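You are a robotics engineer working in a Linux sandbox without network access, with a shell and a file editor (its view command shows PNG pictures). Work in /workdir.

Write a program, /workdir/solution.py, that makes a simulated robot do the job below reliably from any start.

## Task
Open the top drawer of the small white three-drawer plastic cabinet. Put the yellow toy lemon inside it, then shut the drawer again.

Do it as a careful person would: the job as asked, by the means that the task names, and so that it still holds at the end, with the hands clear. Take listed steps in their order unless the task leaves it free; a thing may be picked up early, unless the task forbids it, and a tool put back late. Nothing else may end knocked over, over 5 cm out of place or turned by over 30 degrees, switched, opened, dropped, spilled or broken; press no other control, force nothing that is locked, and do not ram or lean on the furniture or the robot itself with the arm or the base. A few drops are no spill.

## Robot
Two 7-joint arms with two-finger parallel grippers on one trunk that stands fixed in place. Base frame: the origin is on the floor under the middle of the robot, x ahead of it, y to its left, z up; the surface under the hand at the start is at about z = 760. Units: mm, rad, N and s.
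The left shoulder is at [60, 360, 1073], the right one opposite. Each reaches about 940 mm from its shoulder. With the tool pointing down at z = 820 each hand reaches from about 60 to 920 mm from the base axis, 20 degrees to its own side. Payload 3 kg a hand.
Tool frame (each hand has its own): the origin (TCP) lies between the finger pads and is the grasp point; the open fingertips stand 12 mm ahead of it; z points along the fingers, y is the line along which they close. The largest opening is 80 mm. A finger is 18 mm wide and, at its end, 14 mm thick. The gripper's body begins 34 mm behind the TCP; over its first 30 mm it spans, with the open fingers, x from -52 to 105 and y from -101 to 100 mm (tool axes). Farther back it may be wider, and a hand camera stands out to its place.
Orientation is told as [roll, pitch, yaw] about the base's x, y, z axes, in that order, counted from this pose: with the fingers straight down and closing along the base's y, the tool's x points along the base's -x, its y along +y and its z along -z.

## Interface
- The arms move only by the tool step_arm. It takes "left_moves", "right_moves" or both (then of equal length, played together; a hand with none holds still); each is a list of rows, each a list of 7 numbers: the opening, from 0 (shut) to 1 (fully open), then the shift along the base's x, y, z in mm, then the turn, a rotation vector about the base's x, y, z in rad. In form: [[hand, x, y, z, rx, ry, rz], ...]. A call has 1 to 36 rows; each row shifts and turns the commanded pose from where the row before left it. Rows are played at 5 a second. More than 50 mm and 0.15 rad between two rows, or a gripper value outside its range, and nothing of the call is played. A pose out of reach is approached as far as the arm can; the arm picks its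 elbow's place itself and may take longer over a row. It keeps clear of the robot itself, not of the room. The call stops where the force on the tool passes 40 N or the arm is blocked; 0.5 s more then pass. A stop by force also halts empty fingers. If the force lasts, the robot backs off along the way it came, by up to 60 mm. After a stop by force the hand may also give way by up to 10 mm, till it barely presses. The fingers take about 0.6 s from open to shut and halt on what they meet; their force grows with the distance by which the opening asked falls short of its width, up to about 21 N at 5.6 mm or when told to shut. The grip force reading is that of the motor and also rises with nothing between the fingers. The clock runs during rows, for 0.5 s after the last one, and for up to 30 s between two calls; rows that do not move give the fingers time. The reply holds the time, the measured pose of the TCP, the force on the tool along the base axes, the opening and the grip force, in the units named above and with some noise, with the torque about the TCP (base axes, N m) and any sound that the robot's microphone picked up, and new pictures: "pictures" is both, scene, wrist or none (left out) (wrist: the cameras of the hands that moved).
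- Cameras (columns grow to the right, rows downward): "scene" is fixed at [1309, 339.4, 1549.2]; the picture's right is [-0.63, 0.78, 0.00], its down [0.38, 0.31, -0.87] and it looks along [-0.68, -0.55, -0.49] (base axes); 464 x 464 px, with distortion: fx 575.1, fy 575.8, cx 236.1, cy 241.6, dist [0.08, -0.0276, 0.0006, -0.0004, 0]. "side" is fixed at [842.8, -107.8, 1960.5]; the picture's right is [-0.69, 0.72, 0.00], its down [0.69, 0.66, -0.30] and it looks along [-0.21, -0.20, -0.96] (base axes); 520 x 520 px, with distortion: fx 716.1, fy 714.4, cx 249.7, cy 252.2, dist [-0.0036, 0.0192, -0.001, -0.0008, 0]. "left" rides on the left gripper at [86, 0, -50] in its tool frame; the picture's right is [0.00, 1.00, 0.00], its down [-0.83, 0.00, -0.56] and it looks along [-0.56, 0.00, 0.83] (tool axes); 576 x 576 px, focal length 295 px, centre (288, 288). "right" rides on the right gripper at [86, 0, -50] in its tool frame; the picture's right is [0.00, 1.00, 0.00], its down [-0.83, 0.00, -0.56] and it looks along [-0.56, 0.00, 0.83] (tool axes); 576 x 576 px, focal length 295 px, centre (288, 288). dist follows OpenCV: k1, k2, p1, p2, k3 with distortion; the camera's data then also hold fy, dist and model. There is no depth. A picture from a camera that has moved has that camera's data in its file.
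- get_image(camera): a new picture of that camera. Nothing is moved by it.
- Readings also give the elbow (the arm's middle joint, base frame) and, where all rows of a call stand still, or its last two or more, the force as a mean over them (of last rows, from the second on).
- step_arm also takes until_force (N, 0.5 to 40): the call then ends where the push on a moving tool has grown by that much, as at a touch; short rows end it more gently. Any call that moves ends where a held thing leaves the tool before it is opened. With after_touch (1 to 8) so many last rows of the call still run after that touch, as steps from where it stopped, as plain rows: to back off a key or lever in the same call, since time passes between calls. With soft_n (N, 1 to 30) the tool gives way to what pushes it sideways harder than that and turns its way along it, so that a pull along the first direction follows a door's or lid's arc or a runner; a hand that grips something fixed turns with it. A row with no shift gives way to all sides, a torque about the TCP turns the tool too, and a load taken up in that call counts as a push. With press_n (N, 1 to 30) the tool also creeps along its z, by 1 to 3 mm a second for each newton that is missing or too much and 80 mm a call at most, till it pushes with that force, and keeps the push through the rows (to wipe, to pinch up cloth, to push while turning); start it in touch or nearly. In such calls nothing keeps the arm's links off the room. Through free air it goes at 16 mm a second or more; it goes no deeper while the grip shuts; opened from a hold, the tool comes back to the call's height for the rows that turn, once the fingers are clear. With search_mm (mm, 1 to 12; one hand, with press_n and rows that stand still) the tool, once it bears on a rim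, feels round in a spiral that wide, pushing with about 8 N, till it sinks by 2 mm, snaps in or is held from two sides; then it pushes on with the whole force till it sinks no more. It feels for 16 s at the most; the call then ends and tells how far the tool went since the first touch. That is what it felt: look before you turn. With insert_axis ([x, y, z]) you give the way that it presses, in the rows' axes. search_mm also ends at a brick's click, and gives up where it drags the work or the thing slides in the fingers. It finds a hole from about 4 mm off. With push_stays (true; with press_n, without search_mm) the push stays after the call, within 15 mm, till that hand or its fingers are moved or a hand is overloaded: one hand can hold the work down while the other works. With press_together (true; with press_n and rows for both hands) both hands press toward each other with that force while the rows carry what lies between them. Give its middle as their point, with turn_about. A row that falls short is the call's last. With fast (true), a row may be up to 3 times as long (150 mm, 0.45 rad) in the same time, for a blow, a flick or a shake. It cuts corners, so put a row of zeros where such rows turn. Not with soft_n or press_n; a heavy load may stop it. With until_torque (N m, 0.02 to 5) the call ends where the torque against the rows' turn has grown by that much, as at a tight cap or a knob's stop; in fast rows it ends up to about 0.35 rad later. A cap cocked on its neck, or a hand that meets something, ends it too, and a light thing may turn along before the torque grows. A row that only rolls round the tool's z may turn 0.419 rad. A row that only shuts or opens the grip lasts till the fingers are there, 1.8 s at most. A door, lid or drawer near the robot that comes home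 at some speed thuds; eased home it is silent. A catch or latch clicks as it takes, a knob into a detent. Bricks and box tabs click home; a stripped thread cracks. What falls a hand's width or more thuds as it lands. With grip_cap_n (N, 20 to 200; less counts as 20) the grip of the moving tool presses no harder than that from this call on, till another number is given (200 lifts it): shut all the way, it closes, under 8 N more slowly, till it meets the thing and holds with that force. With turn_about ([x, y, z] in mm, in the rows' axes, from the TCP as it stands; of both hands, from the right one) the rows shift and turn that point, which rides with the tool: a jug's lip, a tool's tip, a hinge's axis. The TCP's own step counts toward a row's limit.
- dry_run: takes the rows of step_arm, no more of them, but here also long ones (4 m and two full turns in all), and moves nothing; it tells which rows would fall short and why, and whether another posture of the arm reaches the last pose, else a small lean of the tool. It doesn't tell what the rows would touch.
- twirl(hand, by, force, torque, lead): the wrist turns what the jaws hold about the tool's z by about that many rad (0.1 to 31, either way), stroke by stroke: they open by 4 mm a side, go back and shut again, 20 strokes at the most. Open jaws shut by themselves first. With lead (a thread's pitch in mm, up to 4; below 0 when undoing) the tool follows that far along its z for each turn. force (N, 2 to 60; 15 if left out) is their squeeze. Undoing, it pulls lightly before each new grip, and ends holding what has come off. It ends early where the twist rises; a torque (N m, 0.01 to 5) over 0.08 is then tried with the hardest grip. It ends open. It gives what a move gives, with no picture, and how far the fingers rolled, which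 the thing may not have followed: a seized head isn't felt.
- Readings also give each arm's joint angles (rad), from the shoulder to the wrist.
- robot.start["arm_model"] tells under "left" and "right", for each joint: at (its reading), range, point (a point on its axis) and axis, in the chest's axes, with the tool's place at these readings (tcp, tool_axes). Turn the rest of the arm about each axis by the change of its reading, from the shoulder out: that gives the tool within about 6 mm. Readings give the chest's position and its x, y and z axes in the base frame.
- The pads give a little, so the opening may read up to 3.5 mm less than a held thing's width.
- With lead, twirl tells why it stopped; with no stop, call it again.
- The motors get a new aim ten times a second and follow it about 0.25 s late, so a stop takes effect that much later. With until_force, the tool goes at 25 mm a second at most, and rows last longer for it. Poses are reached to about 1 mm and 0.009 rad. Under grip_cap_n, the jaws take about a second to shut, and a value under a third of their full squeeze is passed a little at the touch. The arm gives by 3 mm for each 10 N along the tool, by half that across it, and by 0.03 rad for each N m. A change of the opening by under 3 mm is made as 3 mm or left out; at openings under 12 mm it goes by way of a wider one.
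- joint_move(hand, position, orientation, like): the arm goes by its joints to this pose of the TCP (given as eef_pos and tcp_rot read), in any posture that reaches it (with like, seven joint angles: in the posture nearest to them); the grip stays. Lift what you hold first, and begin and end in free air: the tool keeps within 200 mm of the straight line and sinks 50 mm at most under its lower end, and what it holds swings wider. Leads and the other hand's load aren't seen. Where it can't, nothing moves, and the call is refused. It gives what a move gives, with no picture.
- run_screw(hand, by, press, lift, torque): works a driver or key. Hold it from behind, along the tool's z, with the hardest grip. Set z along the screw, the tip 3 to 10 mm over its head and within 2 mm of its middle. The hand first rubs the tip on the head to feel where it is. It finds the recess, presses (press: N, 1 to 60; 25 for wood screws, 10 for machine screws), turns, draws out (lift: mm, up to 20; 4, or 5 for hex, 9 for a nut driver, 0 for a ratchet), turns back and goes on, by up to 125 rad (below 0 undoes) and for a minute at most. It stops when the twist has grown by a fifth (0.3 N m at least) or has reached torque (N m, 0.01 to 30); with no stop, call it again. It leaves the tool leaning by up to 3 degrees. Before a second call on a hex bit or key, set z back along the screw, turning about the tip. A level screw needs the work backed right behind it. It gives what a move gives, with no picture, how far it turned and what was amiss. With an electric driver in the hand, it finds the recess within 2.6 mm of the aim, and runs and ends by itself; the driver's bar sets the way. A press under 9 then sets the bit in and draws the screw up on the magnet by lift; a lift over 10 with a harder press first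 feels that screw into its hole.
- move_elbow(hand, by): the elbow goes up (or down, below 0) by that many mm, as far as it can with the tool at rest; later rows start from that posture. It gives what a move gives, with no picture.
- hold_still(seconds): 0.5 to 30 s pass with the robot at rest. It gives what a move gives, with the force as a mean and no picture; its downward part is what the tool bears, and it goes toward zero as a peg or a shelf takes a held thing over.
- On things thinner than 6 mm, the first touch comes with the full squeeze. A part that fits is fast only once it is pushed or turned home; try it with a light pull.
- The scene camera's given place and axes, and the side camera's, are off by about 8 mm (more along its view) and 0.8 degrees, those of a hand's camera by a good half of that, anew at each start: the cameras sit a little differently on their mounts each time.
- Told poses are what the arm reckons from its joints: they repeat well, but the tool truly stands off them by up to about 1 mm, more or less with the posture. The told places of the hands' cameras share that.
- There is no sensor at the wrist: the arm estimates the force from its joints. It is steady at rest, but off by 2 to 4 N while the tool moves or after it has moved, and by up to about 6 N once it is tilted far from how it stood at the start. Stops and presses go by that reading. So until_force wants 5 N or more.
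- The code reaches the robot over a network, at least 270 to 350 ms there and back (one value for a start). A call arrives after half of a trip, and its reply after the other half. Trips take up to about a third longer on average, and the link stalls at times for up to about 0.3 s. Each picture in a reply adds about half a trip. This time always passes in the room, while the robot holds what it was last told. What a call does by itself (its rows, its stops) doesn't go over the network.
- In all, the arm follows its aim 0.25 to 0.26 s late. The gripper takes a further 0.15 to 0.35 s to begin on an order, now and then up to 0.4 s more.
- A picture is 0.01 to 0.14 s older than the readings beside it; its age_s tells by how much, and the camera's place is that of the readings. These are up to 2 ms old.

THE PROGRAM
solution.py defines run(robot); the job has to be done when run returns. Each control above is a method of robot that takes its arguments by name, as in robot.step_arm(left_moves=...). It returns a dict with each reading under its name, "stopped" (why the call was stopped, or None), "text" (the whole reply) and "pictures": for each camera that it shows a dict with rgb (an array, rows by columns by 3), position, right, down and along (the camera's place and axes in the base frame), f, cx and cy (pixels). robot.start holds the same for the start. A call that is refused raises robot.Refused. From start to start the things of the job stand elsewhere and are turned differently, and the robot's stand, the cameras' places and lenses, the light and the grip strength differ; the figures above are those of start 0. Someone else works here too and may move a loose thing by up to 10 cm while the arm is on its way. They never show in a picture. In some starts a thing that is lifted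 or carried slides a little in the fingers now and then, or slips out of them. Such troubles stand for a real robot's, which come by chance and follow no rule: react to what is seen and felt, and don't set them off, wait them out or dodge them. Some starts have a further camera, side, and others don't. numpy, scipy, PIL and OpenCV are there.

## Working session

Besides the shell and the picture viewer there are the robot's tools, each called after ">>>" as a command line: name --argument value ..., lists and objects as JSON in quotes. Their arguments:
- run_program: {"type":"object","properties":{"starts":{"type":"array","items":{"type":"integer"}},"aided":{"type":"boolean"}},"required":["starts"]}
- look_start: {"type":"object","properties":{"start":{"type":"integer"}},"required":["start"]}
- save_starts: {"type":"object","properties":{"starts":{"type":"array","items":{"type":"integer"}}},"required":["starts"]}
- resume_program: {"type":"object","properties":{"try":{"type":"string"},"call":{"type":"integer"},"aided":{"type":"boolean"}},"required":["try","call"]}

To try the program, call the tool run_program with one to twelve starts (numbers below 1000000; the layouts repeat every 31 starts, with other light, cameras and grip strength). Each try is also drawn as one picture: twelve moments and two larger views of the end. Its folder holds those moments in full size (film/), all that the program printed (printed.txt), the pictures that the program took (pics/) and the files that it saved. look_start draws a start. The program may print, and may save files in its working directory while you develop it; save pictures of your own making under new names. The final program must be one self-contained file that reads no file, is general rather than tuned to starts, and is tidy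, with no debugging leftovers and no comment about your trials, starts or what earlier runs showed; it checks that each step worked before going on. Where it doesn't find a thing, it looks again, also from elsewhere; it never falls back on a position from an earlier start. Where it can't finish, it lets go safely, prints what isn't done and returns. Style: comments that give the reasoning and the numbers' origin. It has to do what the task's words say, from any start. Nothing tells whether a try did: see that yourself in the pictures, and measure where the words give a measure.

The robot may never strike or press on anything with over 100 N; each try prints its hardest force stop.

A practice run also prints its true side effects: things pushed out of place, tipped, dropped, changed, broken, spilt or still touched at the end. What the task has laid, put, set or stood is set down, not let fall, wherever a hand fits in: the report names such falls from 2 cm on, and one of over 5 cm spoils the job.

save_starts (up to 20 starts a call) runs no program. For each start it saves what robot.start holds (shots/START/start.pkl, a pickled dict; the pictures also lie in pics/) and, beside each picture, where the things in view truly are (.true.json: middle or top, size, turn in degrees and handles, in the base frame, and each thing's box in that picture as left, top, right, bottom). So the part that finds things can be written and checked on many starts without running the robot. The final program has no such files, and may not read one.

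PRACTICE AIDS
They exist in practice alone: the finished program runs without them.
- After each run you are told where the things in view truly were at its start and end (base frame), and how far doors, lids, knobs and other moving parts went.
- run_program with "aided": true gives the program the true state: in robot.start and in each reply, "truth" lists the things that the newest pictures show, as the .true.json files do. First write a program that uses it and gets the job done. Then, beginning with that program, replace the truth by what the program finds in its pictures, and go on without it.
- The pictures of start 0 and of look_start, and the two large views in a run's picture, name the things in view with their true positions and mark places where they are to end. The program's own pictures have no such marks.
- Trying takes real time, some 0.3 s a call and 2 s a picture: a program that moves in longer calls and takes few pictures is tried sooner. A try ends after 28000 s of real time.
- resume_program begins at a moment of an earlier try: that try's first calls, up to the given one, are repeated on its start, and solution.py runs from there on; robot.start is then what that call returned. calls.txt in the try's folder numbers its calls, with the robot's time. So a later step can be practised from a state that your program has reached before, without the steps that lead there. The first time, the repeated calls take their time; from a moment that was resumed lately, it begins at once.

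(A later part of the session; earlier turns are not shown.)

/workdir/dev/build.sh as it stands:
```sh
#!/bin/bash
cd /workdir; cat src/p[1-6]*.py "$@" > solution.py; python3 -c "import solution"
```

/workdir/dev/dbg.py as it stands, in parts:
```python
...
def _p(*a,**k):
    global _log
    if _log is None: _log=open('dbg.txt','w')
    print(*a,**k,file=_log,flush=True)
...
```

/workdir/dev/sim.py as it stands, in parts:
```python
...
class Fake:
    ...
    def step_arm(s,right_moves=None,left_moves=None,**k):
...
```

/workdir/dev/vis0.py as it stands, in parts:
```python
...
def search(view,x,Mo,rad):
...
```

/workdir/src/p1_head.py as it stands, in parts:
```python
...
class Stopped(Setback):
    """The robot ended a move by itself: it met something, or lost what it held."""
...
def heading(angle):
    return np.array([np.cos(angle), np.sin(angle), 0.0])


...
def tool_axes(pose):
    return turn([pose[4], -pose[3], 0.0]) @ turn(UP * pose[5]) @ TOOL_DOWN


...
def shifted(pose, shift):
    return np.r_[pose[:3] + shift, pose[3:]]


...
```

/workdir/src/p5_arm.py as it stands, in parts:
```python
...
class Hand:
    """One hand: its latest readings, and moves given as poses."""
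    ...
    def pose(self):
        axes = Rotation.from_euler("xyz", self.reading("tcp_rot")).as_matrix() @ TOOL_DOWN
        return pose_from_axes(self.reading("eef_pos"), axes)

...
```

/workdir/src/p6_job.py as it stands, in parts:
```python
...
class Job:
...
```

View /workdir/runs/014_start116/film.png

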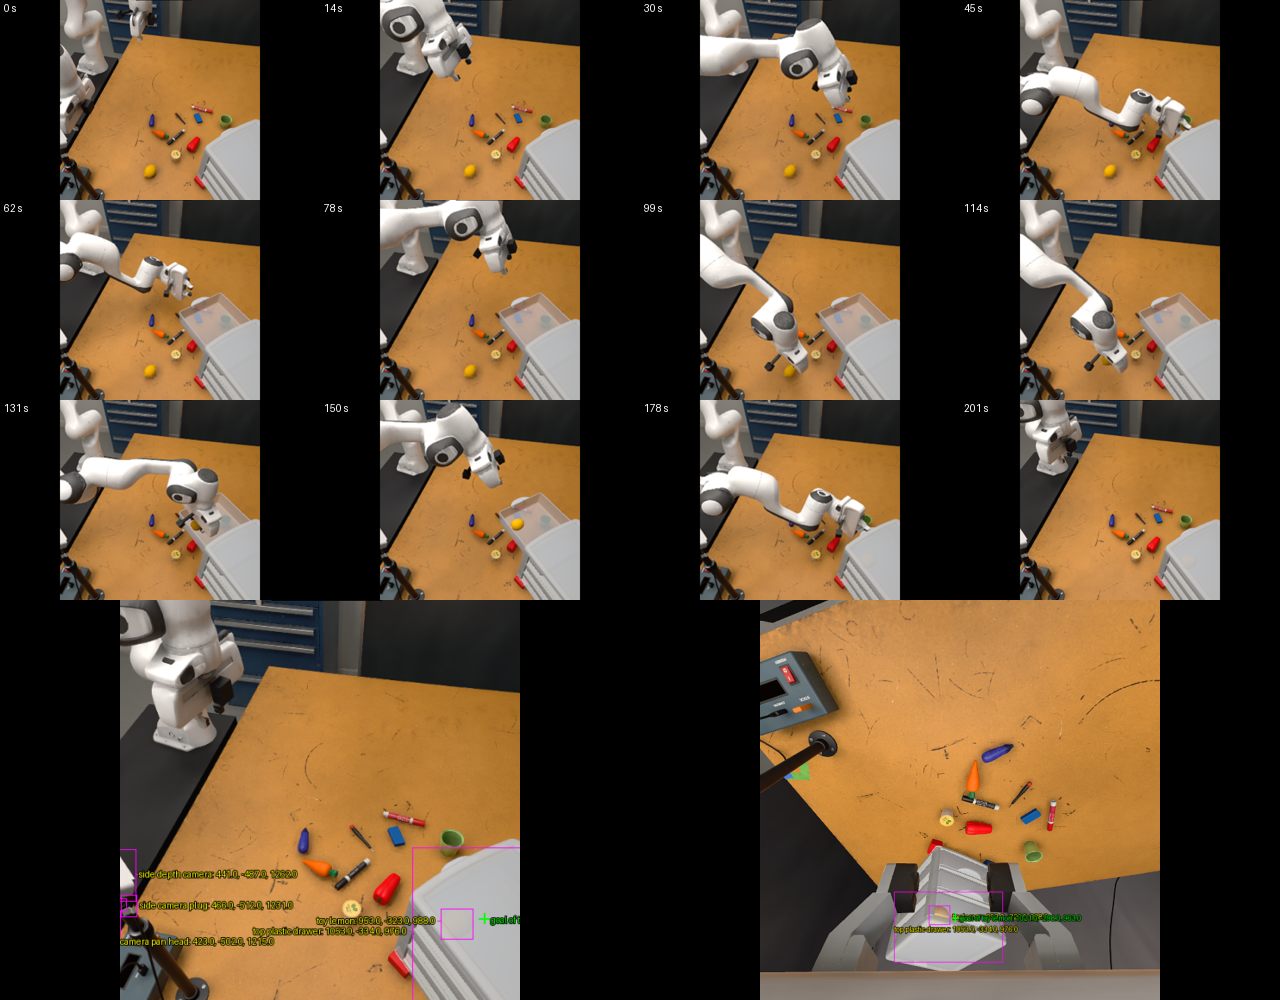

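```bash
cd /workdir && cat > dev/trouble.py <<'EOF'


# ======== staged troubles (development only)
import os as _os, re as _re
_start=int(_re.search(r'start(\d+)',_os.getcwd()).group(1)) if _re.search(r'start(\d+)',_os.getcwd()) else -1
_SC=_start//1000      # thousands choose the trouble
_st={'n':0,'phase':None,'done':0}
def _drop(h):
    _p('  DROP at',h.pose[:3])
    z=[0.0]*6
    h.robot.step_arm(right_moves=[[0.8]+z]*3)
    h.reply=h.robot.step_arm(right_moves=[[0.0]+z]*5)
    _st['done']+=1
    raise Stopped('staged: the held thing left the tool')
_play=Hand.play
def _play2(self,poses,**o):
    if self.side=='right' and self.asked==0 and 40<self.opening<72 and not _st['done'] and np.linalg.norm(poses[-1][:3]-self.pose[:3])>20:
        _st['n']+=1
        for sc,n,share in ((1,1,0.5),(2,2,0.4),(3,2,0.62),(4,2,0.95),(5,3,0.7)):
            if _SC==sc and _st['n']==n:
                _play(self,poses[:int(len(poses)*share)],**o); _drop(self)
    return _play(self,poses,**o)
Hand.play=_play2
_sl=Job.search_lemon
def _sl2(self):
    c,y=_sl(self)
    if _SC==6 and not _st['done']:
        _st['done']=1; a=_start*1.7; c=c+90*heading(a); _p('  FAKE',c); self.lemon_hint=c
        _fl0=find_lemon
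    return c,y
Job.search_lemon=_sl2
_pg=Job.plan_grasp
def _pg2(self,c,y):
    g,r=_pg(self,c,y)
    if _SC==7: g=shifted(g,tool_axes(g)@[14*(-1)**_start,0,-7])
    return g,r
Job.plan_grasp=_pg2
EOF
dev/build.sh dev/dbg.py dev/trouble.py; for s in 1003 2005 3007 3010 4001 5002 6004 7005; do echo $s $((s%31)); done
```

```text
1003 11
2005 21
3007 0
3010 3
4001 2
5002 11
6004 21
7005 30
```

>>> run_program --starts '[1003,2005,3007,3010,4001,5002,6004,7005]'

```text
start 1003: the program ran to its end; ended at 254 s after 87 calls; force stops 0; side effects: none; picture: runs/015_start1003/film.png
truly, at the start (base frame, mm): top plastic drawer middle [1052.0, -334.0, 976.0], slid to 0.0 (shut 0.0, open 210.0); toy lemon middle [512.0, -363.0, 785.0], turned 97.0 degrees; side depth camera middle [441.0, -487.0, 1262.0], turned to 27.0 degrees (shut 0.0, open 55.0); side camera plug middle [466.0, -512.0, 1231.0], turned -90.0 degrees; camera pan head middle [423.0, -502.0, 1215.0], turned to -0.0 degrees (shut 0.0, open 35.0); side camera cable middle [406.0, -578.0, 922.0]; memory stick middle [339.0, -429.0, 839.0], turned -90.0 degrees; recorder cable plug middle [334.0, -489.0, 839.0], turned -90.0 degrees; recorder power switch middle [279.0, -429.0, 824.0], turned to -11.0 degrees (shut -11.0, open 11.0)
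truly, at the end (base frame, mm): top plastic drawer middle [1053.0, -334.0, 976.0], slid to 0.2 (shut 0.0, open 210.0); toy lemon middle [951.0, -324.0, 988.0], turned -138.0 degrees; top plastic drawer inside top [1021.0, -299.0, 963.0], turned -138.0 degrees; tilt lock knob middle [413.0, -485.0, 1233.0], turned to 0.0 degrees (shut 0.0, open 90.0); side depth camera middle [441.0, -487.0, 1262.0], turned to 27.0 degrees (shut 0.0, open 55.0); camera pan head middle [423.0, -502.0, 1215.0], turned to -0.0 degrees (shut 0.0, open 35.0); side camera plug middle [466.0, -512.0, 1231.0], turned -90.0 degrees
truly, parts that move: top plastic drawer slides from 0 (shut) to 210 (open) mm: 0 at the start, 0 to 197.3 on the way, 0.2 at the end; side depth camera turns from 0 (shut) to 55 (open) degrees: 27 at the start, 27 to 27 on the way, 27 at the end; camera pan head turns from 0 (shut) to 35 (open) degrees: -0 at the start, -0 to -0 on the way, -0 at the end; recorder power switch turns from -11 (shut) to 11 (open) degrees: -11 at the start, -11 to -11 on the way, -11 at the end; middle plastic drawer slides from 0 (shut) to 210 (open) mm: 0 at the start, 0 to 0.1 on the way, 0.1 at the end; bottom plastic drawer slides from 0 (shut) to 210 (open) mm: 0 at the start, 0 to 0 on the way, 0 at the end; record button slides from 0 (shut) to 2 (open) mm: -0 at the start, -0 to -0 on the way, -0 at the end; tilt lock knob turns from 0 (shut) to 90 (open) degrees: 0 at the start, 0 to 0 on the way, 0 at the end
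The top drawer is 197.2 mm out.
Fetching the lemon: staged: the held thing left the tool.
The lemon lies in the drawer.
The top drawer is 0.0 mm out.
Done: the lemon is in the top drawer and the drawer is shut.

start 2005: the program ran to its end; ended at 245 s after 87 calls; force stops 0; side effects: none; picture: runs/015_start2005/film.png
truly, at the start (base frame, mm): top plastic drawer middle [1052.0, -284.0, 976.0], slid to 0.0 (shut 0.0, open 210.0); toy lemon middle [497.0, -169.0, 785.0], turned 122.0 degrees; top plastic drawer inside top [1020.0, -248.0, 963.0], turned -138.0 degrees; tilt lock knob middle [413.0, -435.0, 1233.0], turned to 0.0 degrees (shut 0.0, open 90.0); camera pan head middle [423.0, -452.0, 1215.0], turned to -0.0 degrees (shut 0.0, open 35.0); side depth camera middle [441.0, -437.0, 1262.0], turned to 27.0 degrees (shut 0.0, open 55.0); side camera plug middle [466.0, -462.0, 1231.0], turned -90.0 degrees; pan lock knob middle [430.0, -473.0, 1212.0], turned to 0.0 degrees (shut 0.0, open 90.0); side camera cable middle [406.0, -528.0, 922.0]; memory stick middle [339.0, -379.0, 839.0], turned -90.0 degrees; recorder cable plug middle [334.0, -439.0, 839.0], turned -90.0 degrees; recorder power switch middle [279.0, -379.0, 824.0], turned to -11.0 degrees (shut -11.0, open 11.0); camera recorder middle [305.0, -445.0, 791.0], turned -90.0 degrees; record button middle [279.0, -505.0, 823.0], slid to -0.0 (shut 0.0, open 2.0)
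truly, at the end (base frame, mm): top plastic drawer middle [1052.0, -283.0, 976.0], slid to 0.0 (shut 0.0, open 210.0); toy lemon middle [949.0, -270.0, 988.0], turned 48.0 degrees; top plastic drawer inside top [1020.0, -247.0, 963.0], turned -138.0 degrees; tilt lock knob middle [413.0, -435.0, 1233.0], turned to 0.0 degrees (shut 0.0, open 90.0); side depth camera middle [441.0, -437.0, 1262.0], turned to 27.0 degrees (shut 0.0, open 55.0); camera pan head middle [423.0, -452.0, 1215.0], turned to -0.0 degrees (shut 0.0, open 35.0); side camera plug middle [466.0, -462.0, 1231.0], turned -90.0 degrees; pan lock knob middle [430.0, -473.0, 1212.0], turned to 0.0 degrees (shut 0.0, open 90.0)
truly, parts that move: top plastic drawer slides from 0 (shut) to 210 (open) mm: 0 at the start, 0 to 198.2 on the way, 0 at the end; tilt lock knob turns from 0 (shut) to 90 (open) degrees: 0 at the start, 0 to 0 on the way, 0 at the end; camera pan head turns from 0 (shut) to 35 (open) degrees: -0 at the start, -0 to -0 on the way, -0 at the end; side depth camera turns from 0 (shut) to 55 (open) degrees: 27 at the start, 27 to 27 on the way, 27 at the end; pan lock knob turns from 0 (shut) to 90 (open) degrees: 0 at the start, 0 to 0 on the way, 0 at the end; recorder power switch turns from -11 (shut) to 11 (open) degrees: -11 at the start, -11 to -11 on the way, -11 at the end; record button slides from 0 (shut) to 2 (open) mm: -0 at the start, -0 to -0 on the way, -0 at the end; middle plastic drawer slides from 0 (shut) to 210 (open) mm: 0 at the start, 0 to 0 on the way, 0 at the end
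The top drawer is 198.1 mm out.
Fetching the lemon: staged: the held thing left the tool.
The lemon lies in the drawer.
The top drawer is 0.0 mm out.
Done: the lemon is in the top drawer and the drawer is shut.

start 3007: the program ran to its end; ended at 242 s after 84 calls; force stops 0; side effects: none; picture: runs/015_start3007/film.png
truly, at the start (base frame, mm): top plastic drawer middle [1052.0, -384.0, 976.0], slid to 0.0 (shut 0.0, open 210.0); toy lemon middle [572.0, -366.0, 785.0], turned -22.0 degrees; tilt lock knob middle [413.0, -535.0, 1233.0], turned to 0.0 degrees (shut 0.0, open 90.0); camera pan head middle [423.0, -552.0, 1215.0], turned to -0.0 degrees (shut 0.0, open 35.0); side depth camera middle [441.0, -537.0, 1262.0], turned to 27.0 degrees (shut 0.0, open 55.0); side camera plug middle [466.0, -562.0, 1231.0], turned -90.0 degrees; pan lock knob middle [430.0, -573.0, 1212.0], turned to 0.0 degrees (shut 0.0, open 90.0); side camera cable middle [406.0, -628.0, 922.0]; memory stick middle [339.0, -479.0, 839.0], turned -90.0 degrees; recorder cable plug middle [334.0, -539.0, 839.0], turned -90.0 degrees; recorder power switch middle [279.0, -479.0, 824.0], turned to -11.0 degrees (shut -11.0, open 11.0); camera recorder middle [305.0, -545.0, 791.0], turned -90.0 degrees; record button middle [279.0, -605.0, 823.0], slid to -0.0 (shut 0.0, open 2.0)
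truly, at the end (base frame, mm): top plastic drawer middle [1051.0, -383.0, 976.0], slid to -0.0 (shut 0.0, open 210.0); toy lemon middle [947.0, -376.0, 988.0], turned 42.0 degrees; top plastic drawer inside top [1019.0, -348.0, 963.0], turned -138.0 degrees; tilt lock knob middle [413.0, -535.0, 1233.0], turned to 0.0 degrees (shut 0.0, open 90.0); side depth camera middle [441.0, -537.0, 1262.0], turned to 27.0 degrees (shut 0.0, open 55.0); camera pan head middle [423.0, -552.0, 1215.0], turned to -0.0 degrees (shut 0.0, open 35.0); side camera plug middle [466.0, -562.0, 1231.0], turned -90.0 degrees
truly, parts that move: top plastic drawer slides from 0 (shut) to 210 (open) mm: 0 at the start, 0 to 196.2 on the way, -0 at the end; tilt lock knob turns from 0 (shut) to 90 (open) degrees: 0 at the start, 0 to 0 on the way, 0 at the end; camera pan head turns from 0 (shut) to 35 (open) degrees: -0 at the start, -0 to -0 on the way, -0 at the end; side depth camera turns from 0 (shut) to 55 (open) degrees: 27 at the start, 27 to 27 on the way, 27 at the end; pan lock knob turns from 0 (shut) to 90 (open) degrees: 0 at the start, 0 to 0 on the way, 0 at the end; recorder power switch turns from -11 (shut) to 11 (open) degrees: -11 at the start, -11 to -11 on the way, -11 at the end; record button slides from 0 (shut) to 2 (open) mm: -0 at the start, -0 to -0 on the way, -0 at the end; middle plastic drawer slides from 0 (shut) to 210 (open) mm: 0 at the start, 0 to 0 on the way, 0 at the end
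The top drawer is 195.8 mm out.
Fetching the lemon: staged: the held thing left the tool.
The lemon lies in the drawer.
The top drawer is 0.0 mm out.
Done: the lemon is in the top drawer and the drawer is shut.

start 3010: the program ran to its end; ended at 243 s after 83 calls; force stops 0; side effects: toy carrot was pushed out of place; picture: runs/015_start3010/film.png
truly, at the start (base frame, mm): top plastic drawer middle [1052.0, -334.0, 976.0], slid to 0.0 (shut 0.0, open 210.0); toy lemon middle [510.0, -194.0, 785.0], turned -42.0 degrees; side camera cable middle [406.0, -578.0, 922.0]; memory stick middle [339.0, -429.0, 839.0], turned -90.0 degrees; toy eggplant middle [572.0, -47.0, 776.0], turned -81.0 degrees; recorder cable plug middle [334.0, -489.0, 839.0], turned -90.0 degrees
truly, at the end (base frame, mm): top plastic drawer middle [1052.0, -333.0, 976.0], slid to 0.2 (shut 0.0, open 210.0); toy lemon middle [950.0, -324.0, 988.0], turned -138.0 degrees; top plastic drawer inside top [1020.0, -298.0, 963.0], turned -138.0 degrees; tilt lock knob middle [413.0, -485.0, 1233.0], turned to 0.0 degrees (shut 0.0, open 90.0); side depth camera middle [441.0, -487.0, 1262.0], turned to 27.0 degrees (shut 0.0, open 55.0); camera pan head middle [423.0, -502.0, 1215.0], turned to -0.0 degrees (shut 0.0, open 35.0); side camera plug middle [466.0, -512.0, 1231.0], turned -90.0 degrees; pan lock knob middle [430.0, -523.0, 1212.0], turned to 0.0 degrees (shut 0.0, open 90.0)
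truly, parts that move: top plastic drawer slides from 0 (shut) to 210 (open) mm: 0 at the start, 0 to 197 on the way, 0.2 at the end; middle plastic drawer slides from 0 (shut) to 210 (open) mm: 0 at the start, 0 to 0 on the way, 0 at the end; bottom plastic drawer slides from 0 (shut) to 210 (open) mm: 0 at the start, 0 to 0 on the way, 0 at the end; recorder power switch turns from -11 (shut) to 11 (open) degrees: -11 at the start, -11 to -11 on the way, -11 at the end; tilt lock knob turns from 0 (shut) to 90 (open) degrees: 0 at the start, 0 to 0 on the way, 0 at the end; side depth camera turns from 0 (shut) to 55 (open) degrees: 27 at the start, 27 to 27 on the way, 27 at the end; camera pan head turns from 0 (shut) to 35 (open) degrees: -0 at the start, -0 to -0 on the way, -0 at the end; pan lock knob turns from 0 (shut) to 90 (open) degrees: 0 at the start, 0 to 0 on the way, 0 at the end
The top drawer is 196.6 mm out.
Fetching the lemon: staged: the held thing left the tool.
The lemon lies in the drawer.
The top drawer is 0.0 mm out.
Done: the lemon is in the top drawer and the drawer is shut.

start 4001: the program ran to its end; ended at 190 s after 68 calls; force stops 0; side effects: none; picture: runs/015_start4001/film.png
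truly, at the start (base frame, mm): top plastic drawer middle [1052.0, -284.0, 976.0], slid to 0.0 (shut 0.0, open 210.0); toy lemon middle [494.0, -105.0, 785.0], turned 36.0 degrees; top plastic drawer inside top [1020.0, -248.0, 963.0], turned -138.0 degrees; side camera cable middle [406.0, -528.0, 922.0]; memory stick middle [339.0, -379.0, 839.0], turned -90.0 degrees; small screwdriver middle [736.0, 47.0, 767.0], turned -43.0 degrees; recorder cable plug middle [334.0, -439.0, 839.0], turned -90.0 degrees; toy eggplant middle [572.0, 3.0, 776.0], turned -81.0 degrees; marker middle [841.0, 145.0, 769.0], turned -7.0 degrees; flat wooden bar middle [830.0, 76.0, 767.0], turned -63.0 degrees
truly, at the end (base frame, mm): top plastic drawer middle [1053.0, -284.0, 976.0], slid to -0.0 (shut 0.0, open 210.0); toy lemon middle [964.0, -278.0, 988.0], turned 42.0 degrees; top plastic drawer inside top [1021.0, -248.0, 963.0], turned -138.0 degrees; tilt lock knob middle [413.0, -435.0, 1233.0], turned to 0.0 degrees (shut 0.0, open 90.0); side depth camera middle [441.0, -437.0, 1262.0], turned to 27.0 degrees (shut 0.0, open 55.0); camera pan head middle [423.0, -452.0, 1215.0], turned to -0.0 degrees (shut 0.0, open 35.0); side camera plug middle [466.0, -462.0, 1231.0], turned -90.0 degrees; pan lock knob middle [430.0, -473.0, 1212.0], turned to 0.0 degrees (shut 0.0, open 90.0)
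truly, parts that move: top plastic drawer slides from 0 (shut) to 210 (open) mm: 0 at the start, 0 to 197.3 on the way, -0 at the end; middle plastic drawer slides from 0 (shut) to 210 (open) mm: 0 at the start, 0 to 0 on the way, 0 at the end; bottom plastic drawer slides from 0 (shut) to 210 (open) mm: 0 at the start, 0 to 0 on the way, 0 at the end; recorder power switch turns from -11 (shut) to 11 (open) degrees: -11 at the start, -11 to -11 on the way, -11 at the end; tilt lock knob turns from 0 (shut) to 90 (open) degrees: 0 at the start, 0 to 0 on the way, 0 at the end; side depth camera turns from 0 (shut) to 55 (open) degrees: 27 at the start, 27 to 27 on the way, 27 at the end; camera pan head turns from 0 (shut) to 35 (open) degrees: -0 at the start, -0 to -0 on the way, -0 at the end; pan lock knob turns from 0 (shut) to 90 (open) degrees: 0 at the start, 0 to 0 on the way, 0 at the end
The top drawer is 196.8 mm out.
Fetching the lemon: staged: the held thing left the tool.
The lemon lies in the drawer.
The top drawer is 0.1 mm out.
Done: the lemon is in the top drawer and the drawer is shut.

start 5002: the program ran to its end; ended at 212 s after 72 calls; force stops 0; side effects: none; picture: runs/015_start5002/film.png
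truly, at the start (base frame, mm): top plastic drawer middle [1052.0, -334.0, 976.0], slid to 0.0 (shut 0.0, open 210.0); toy lemon middle [512.0, -363.0, 785.0], turned 97.0 degrees; camera pan head middle [423.0, -502.0, 1215.0], turned to -0.0 degrees (shut 0.0, open 35.0); side depth camera middle [441.0, -487.0, 1262.0], turned to 27.0 degrees (shut 0.0, open 55.0); pan lock knob middle [430.0, -523.0, 1212.0], turned to 0.0 degrees (shut 0.0, open 90.0); side camera plug middle [466.0, -512.0, 1231.0], turned -90.0 degrees; memory stick middle [339.0, -429.0, 839.0], turned -90.0 degrees; side camera cable middle [406.0, -578.0, 922.0]; recorder cable plug middle [334.0, -489.0, 839.0], turned -90.0 degrees; recorder power switch middle [279.0, -429.0, 824.0], turned to -11.0 degrees (shut -11.0, open 11.0); camera recorder middle [305.0, -495.0, 791.0], turned -90.0 degrees; record button middle [279.0, -555.0, 823.0], slid to -0.0 (shut 0.0, open 2.0); toy eggplant middle [572.0, -47.0, 776.0], turned -81.0 degrees
truly, at the end (base frame, mm): top plastic drawer middle [1053.0, -334.0, 976.0], slid to 0.0 (shut 0.0, open 210.0); toy lemon middle [951.0, -319.0, 988.0], turned -138.0 degrees; top plastic drawer inside top [1021.0, -298.0, 963.0], turned -138.0 degrees; side depth camera middle [441.0, -487.0, 1262.0], turned to 27.0 degrees (shut 0.0, open 55.0); camera pan head middle [423.0, -502.0, 1215.0], turned to -0.0 degrees (shut 0.0, open 35.0); side camera plug middle [466.0, -512.0, 1231.0], turned -90.0 degrees; pan lock knob middle [430.0, -523.0, 1212.0], turned to 0.0 degrees (shut 0.0, open 90.0)
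truly, parts that move: top plastic drawer slides from 0 (shut) to 210 (open) mm: 0 at the start, 0 to 196.7 on the way, 0 at the end; camera pan head turns from 0 (shut) to 35 (open) degrees: -0 at the start, -0 to -0 on the way, -0 at the end; side depth camera turns from 0 (shut) to 55 (open) degrees: 27 at the start, 27 to 27 on the way, 27 at the end; pan lock knob turns from 0 (shut) to 90 (open) degrees: 0 at the start, 0 to 0 on the way, 0 at the end; recorder power switch turns from -11 (shut) to 11 (open) degrees: -11 at the start, -11 to -11 on the way, -11 at the end; record button slides from 0 (shut) to 2 (open) mm: -0 at the start, -0 to -0 on the way, -0 at the end; middle plastic drawer slides from 0 (shut) to 210 (open) mm: 0 at the start, 0 to 0 on the way, 0 at the end; bottom plastic drawer slides from 0 (shut) to 210 (open) mm: 0 at the start, 0 to 0 on the way, 0 at the end
The top drawer is 196.3 mm out.
Fetching the lemon: staged: the held thing left the tool.
Giving up trying to put the lemon into it: the right hand fell 23 mm short of its goal.
Moving the drawer: there is no clear way to the handle.
The top drawer is 196.1 mm out.
The top drawer is 0.0 mm out.
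Not done: put the lemon into it.

start 6004: the program ran to its end; ended at 216 s after 75 calls; force stops 0; side effects: none; picture: runs/015_start6004/film.png
truly, at the start (base frame, mm): top plastic drawer middle [1052.0, -284.0, 976.0], slid to 0.0 (shut 0.0, open 210.0); toy lemon middle [497.0, -169.0, 785.0], turned 122.0 degrees; top plastic drawer inside top [1020.0, -248.0, 963.0], turned -138.0 degrees; side depth camera middle [441.0, -437.0, 1262.0], turned to 27.0 degrees (shut 0.0, open 55.0); tilt lock knob middle [413.0, -435.0, 1233.0], turned to 0.0 degrees (shut 0.0, open 90.0); camera pan head middle [423.0, -452.0, 1215.0], turned to -0.0 degrees (shut 0.0, open 35.0); side camera plug middle [466.0, -462.0, 1231.0], turned -90.0 degrees; side camera cable middle [407.0, -528.0, 922.0]; memory stick middle [339.0, -379.0, 839.0], turned -90.0 degrees
truly, at the end (base frame, mm): top plastic drawer middle [1052.0, -283.0, 976.0], slid to 0.4 (shut 0.0, open 210.0); toy lemon middle [967.0, -269.0, 988.0], turned 42.0 degrees; top plastic drawer inside top [1020.0, -247.0, 963.0], turned -138.0 degrees; tilt lock knob middle [413.0, -435.0, 1233.0], turned to 0.0 degrees (shut 0.0, open 90.0); side depth camera middle [441.0, -437.0, 1262.0], turned to 27.0 degrees (shut 0.0, open 55.0); camera pan head middle [423.0, -452.0, 1215.0], turned to -0.0 degrees (shut 0.0, open 35.0); side camera plug middle [466.0, -462.0, 1231.0], turned -90.0 degrees
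truly, parts that move: top plastic drawer slides from 0 (shut) to 210 (open) mm: 0 at the start, 0 to 198 on the way, 0.4 at the end; side depth camera turns from 0 (shut) to 55 (open) degrees: 27 at the start, 27 to 27 on the way, 27 at the end; tilt lock knob turns from 0 (shut) to 90 (open) degrees: 0 at the start, 0 to 0 on the way, 0 at the end; camera pan head turns from 0 (shut) to 35 (open) degrees: -0 at the start, -0 to -0 on the way, -0 at the end; middle plastic drawer slides from 0 (shut) to 210 (open) mm: 0 at the start, 0 to 0 on the way, 0 at the end; bottom plastic drawer slides from 0 (shut) to 210 (open) mm: 0 at the start, 0 to 0 on the way, 0 at the end; recorder power switch turns from -11 (shut) to 11 (open) degrees: -11 at the start, -11 to -11 on the way, -11 at the end; record button slides from 0 (shut) to 2 (open) mm: -0 at the start, -0 to -0 on the way, -0 at the end
The top drawer is 198.2 mm out.
Fetching the lemon: the lemon is no longer where it was.
The lemon lies in the drawer.
The top drawer is 0.2 mm out.
Done: the lemon is in the top drawer and the drawer is shut.

start 7005: the program ran to its end; ended at 196 s after 67 calls; force stops 0; side effects: none; picture: runs/015_start7005/film.png
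truly, at the start (base frame, mm): top plastic drawer middle [1052.0, -384.0, 976.0], slid to 0.0 (shut 0.0, open 210.0); toy lemon middle [541.0, -385.0, 785.0], turned 138.0 degrees; top plastic drawer inside top [1020.0, -348.0, 963.0], turned -138.0 degrees; tilt lock knob middle [413.0, -535.0, 1233.0], turned to 0.0 degrees (shut 0.0, open 90.0); side depth camera middle [441.0, -537.0, 1262.0], turned to 27.0 degrees (shut 0.0, open 55.0); camera pan head middle [423.0, -552.0, 1215.0], turned to -0.0 degrees (shut 0.0, open 35.0); pan lock knob middle [430.0, -573.0, 1212.0], turned to 0.0 degrees (shut 0.0, open 90.0); side camera plug middle [466.0, -562.0, 1231.0], turned -90.0 degrees; memory stick middle [339.0, -479.0, 839.0], turned -90.0 degrees; side camera cable middle [407.0, -628.0, 922.0]; recorder power switch middle [279.0, -479.0, 824.0], turned to -11.0 degrees (shut -11.0, open 11.0); small screwdriver middle [736.0, -52.0, 767.0], turned -43.0 degrees; recorder cable plug middle [334.0, -539.0, 839.0], turned -90.0 degrees; marker middle [841.0, 45.0, 769.0], turned -7.0 degrees; toy eggplant middle [572.0, -97.0, 776.0], turned -81.0 degrees; flat wooden bar middle [830.0, -24.0, 767.0], turned -63.0 degrees
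truly, at the end (base frame, mm): top plastic drawer middle [1052.0, -382.0, 976.0], slid to 0.4 (shut 0.0, open 210.0); toy lemon middle [954.0, -370.0, 988.0], turned -138.0 degrees; top plastic drawer inside top [1020.0, -347.0, 963.0], turned -138.0 degrees; tilt lock knob middle [413.0, -535.0, 1233.0], turned to 0.0 degrees (shut 0.0, open 90.0); side depth camera middle [441.0, -537.0, 1262.0], turned to 27.0 degrees (shut 0.0, open 55.0); camera pan head middle [423.0, -552.0, 1215.0], turned to -0.0 degrees (shut 0.0, open 35.0); side camera plug middle [466.0, -562.0, 1231.0], turned -90.0 degrees
truly, parts that move: top plastic drawer slides from 0 (shut) to 210 (open) mm: 0 at the start, 0 to 198.3 on the way, 0.4 at the end; tilt lock knob turns from 0 (shut) to 90 (open) degrees: 0 at the start, 0 to 0 on the way, 0 at the end; side depth camera turns from 0 (shut) to 55 (open) degrees: 27 at the start, 27 to 27 on the way, 27 at the end; camera pan head turns from 0 (shut) to 35 (open) degrees: -0 at the start, -0 to -0 on the way, -0 at the end; pan lock knob turns from 0 (shut) to 90 (open) degrees: 0 at the start, 0 to 0 on the way, 0 at the end; recorder power switch turns from -11 (shut) to 11 (open) degrees: -11 at the start, -11 to -11 on the way, -11 at the end; middle plastic drawer slides from 0 (shut) to 210 (open) mm: 0 at the start, 0 to 0 on the way, 0 at the end; bottom plastic drawer slides from 0 (shut) to 210 (open) mm: 0 at the start, 0 to 0 on the way, 0 at the end
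The top drawer is 197.7 mm out.
The lemon lies in the drawer.
The top drawer is 0.0 mm out.
Done: the lemon is in the top drawer and the drawer is shut.
```

```bash
cd /workdir && for d in runs/015_start3010 runs/015_start5002; do echo $d; tail -n 22 $d/dbg.txt | cut -c1-220; done; grep DROP runs/015*/dbg.txt; tail -n 25 runs/015_start5002/calls.txt | cut -c1-200
```

```text
runs/015_start3010
  t59 grip 36.0 35.6 [ 802.3  -56.1 1023.7] [ 3.4  0.2 -1.1]
  fit [1052.6 -334.5 1050.4] 131.99 s196.6 g-1.1 [91, 0, 0, 90, 100] True
  t77 grip 72.0 71.5 [ 740.7  -99.8 1258.3] [ 1.8 -1.1  1.1]
 L 510.5,-194.1,786,139; L 510.5,-194.5,786,137;  grasp [ 510.5 -194.5  788.5] [  0.  -0. 137.] 1 21 0.6s
 L 510.4,-194.2,786,137; L 510.3,-193.8,786,134;  t103 grip 0 49.7 [ 510.2 -193.6  788.9] [1.8 1.  2.9]
  held [-3.3 -0.7  6.4]
  place [273.6  66.  -87. ] [402.    0.   13.6] gap 2.1 2 143 2.9s
  DROP at [ 643.8 -185.9 1096. ]
  t122 grip 0 0.0 [ 643.4 -185.9 1095.9] [ 0.9 -0.8  0.1]
  t125 grip 72.0 72.1 [ 643.4 -185.8 1095.9] [ 0.9 -0.8  0. ]
  t126 grip 72.0 72.1 [ 643.4 -185.8 1095.9] [ 1.  -0.8  0. ]
 L 536.0,-199.9,786,97; L 531.3,-196.8,786,98;  grasp [ 531.3 -196.8  788.5] [-0.   0.  98.4] 1 16 0.7s
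 L 535.0,-200.8,786,98; L 535.6,-202.6,786,99;  t153 grip 0 49.8 [ 535.2 -202.1  788.4] [-0.3  1.4 -0.1]
  held [-2.4 -0.3  4.6]
  place [273.6  66.  -87. ] [402.    0.   13.6] gap 3.9 2 131 2.9s
  held [-1.8 -0.4  5. ]
  t175 grip 63.0 62.7 [ 819.  -176.5  997.7] [ 0.8  1.1 -0.8]
  fit [1052.6 -334.7 1050.4] 131.98 s196.9 g-1.3 [91, 0, 0, 90, 100] True
  t192 grip 36.0 35.7 [ 740.1 -100.4 1256.8] [1.9 0.2 0. ]
  t211 grip 0 6.4 [ 803.   -57.  1023.4] [ 2.8  0.2 -1. ]
  t224 grip 36.0 36.4 [ 935.6 -203.7 1023.6] [ 3.3  0.2 -0.6]
  fit [1053.2 -334.8 1050.4] 132.01 s0.0 g-0.0 [92, 99, 90, 100, 0] True
runs/015_start5002
  t34 posture [ 26.  47.  -3. 125. -18.  89.  36.] err [ 3. -0. -3.  0.  2. -0. -1.]
  fit [1053.2 -333.4 1049.9] 132.10 s0.0 g0.8 [92, 100, 65, 0, 0] True
  fit [1053.2 -333.4 1050. ] 132.08 s0.0 g0.8 [100, 100, 54, 0, 0] True
  t51 grip 0 6.4 [ 934.7 -201.4 1023.4] [-2.9 -1.1 -1.2]
  t64 grip 36.0 36.4 [ 802.3  -54.6 1023.5] [-2.5 -1.3 -2.1]
  fit [1052.6 -332.7 1050. ] 132.09 s196.3 g-1.4 [90, 0, 0, 90, 100] True
  t82 grip 72.0 72.5 [ 740.   -98.9 1257. ] [ 0.5  0.6 -2.1]
 L 511.6,-362.0,786,97; L 512.3,-362.1,786,96;  grasp [ 512.3 -362.1  788.5] [ -0.    0.  -84.1] 1 18 0.7s
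 L 511.7,-361.7,786,96; L 511.6,-362.1,786,96;  t110 grip 0 49.8 [ 511.4 -362.   788.8] [ 0.9 -0.2  2.3]
  held [-1.9 -0.3  4.9]
  place [273.3  66.  -87. ] [402.1   0.   13.7] gap 3.6 3 154 2.9s
  held [-3.8  0.3  5.1]
  DROP at [ 819.  -175.5 1045.6]
  t142 grip 0 0.0 [ 818.9 -175.4 1045.7] [ 0.5 -0.4  0.2]
  t145 grip 63.0 62.7 [ 819.  -175.4 1045.7] [ 0.5 -0.4  0.2]
  t149 grip 36.0 35.8 [ 817.4 -175.5 1121.6] [ 0.6  1.1 -0.3]
  t151 grip 36.0 35.8 [ 817.4 -175.5 1121.6] [ 0.6  1.  -0.2]
  fit [1052.5 -332.5 1050. ] 132.11 s196.1 g-1.5 [90, 0, 0, 83, 100] True
  t164 grip 36.0 35.8 [ 740.2  -99.3 1256.5] [ 0.3 -0.2 -1.7]
  t180 grip 0 6.4 [ 801.8  -56.  1023.5] [-3.1 -0.7 -1.4]
  t192 grip 36.0 36.4 [ 935.3 -203.4 1023.5] [-3.4 -1.  -1.6]
  fit [1053.7 -333.6 1050. ] 132.07 s0.0 g-0.6 [93, 100, 87, 100, 0] True
runs/015_start1003/dbg.txt:  DROP at [ 513.3 -363.5  867.7]
runs/015_start2005/dbg.txt:  DROP at [ 504.  -168.7 1101.3]
runs/015_start3007/dbg.txt:  DROP at [ 651.6 -319.5 1096.7]
runs/015_start3010/dbg.txt:  DROP at [ 643.8 -185.9 1096. ]
runs/015_start4001/dbg.txt:  DROP at [ 818.7 -126.5 1101. ]
runs/015_start5002/dbg.txt:  DROP at [ 819.  -175.5 1045.6]
48 140.6 s step_arm
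49 142.4 s step_arm
50 144.7 s step_arm
51 147.1 s step_arm
52 149.4 s step_arm
53 151.3 s step_arm
54 157.1 s step_arm
55 157.4 s get_image
56 160.5 s step_arm
57 160.9 s get_image
58 163.7 s step_arm
59 171.0 s step_arm
60 173.5 s step_arm
61 175.2 s step_arm
62 177.2 s step_arm
63 179.5 s step_arm
64 187.6 s step_arm
65 189.7 s step_arm
66 191.9 s step_arm
67 194.5 s step_arm
68 202.2 s step_arm
69 202.6 s get_image
70 205.6 s step_arm
71 206.0 s get_image
72 211.9 s step_arm
```

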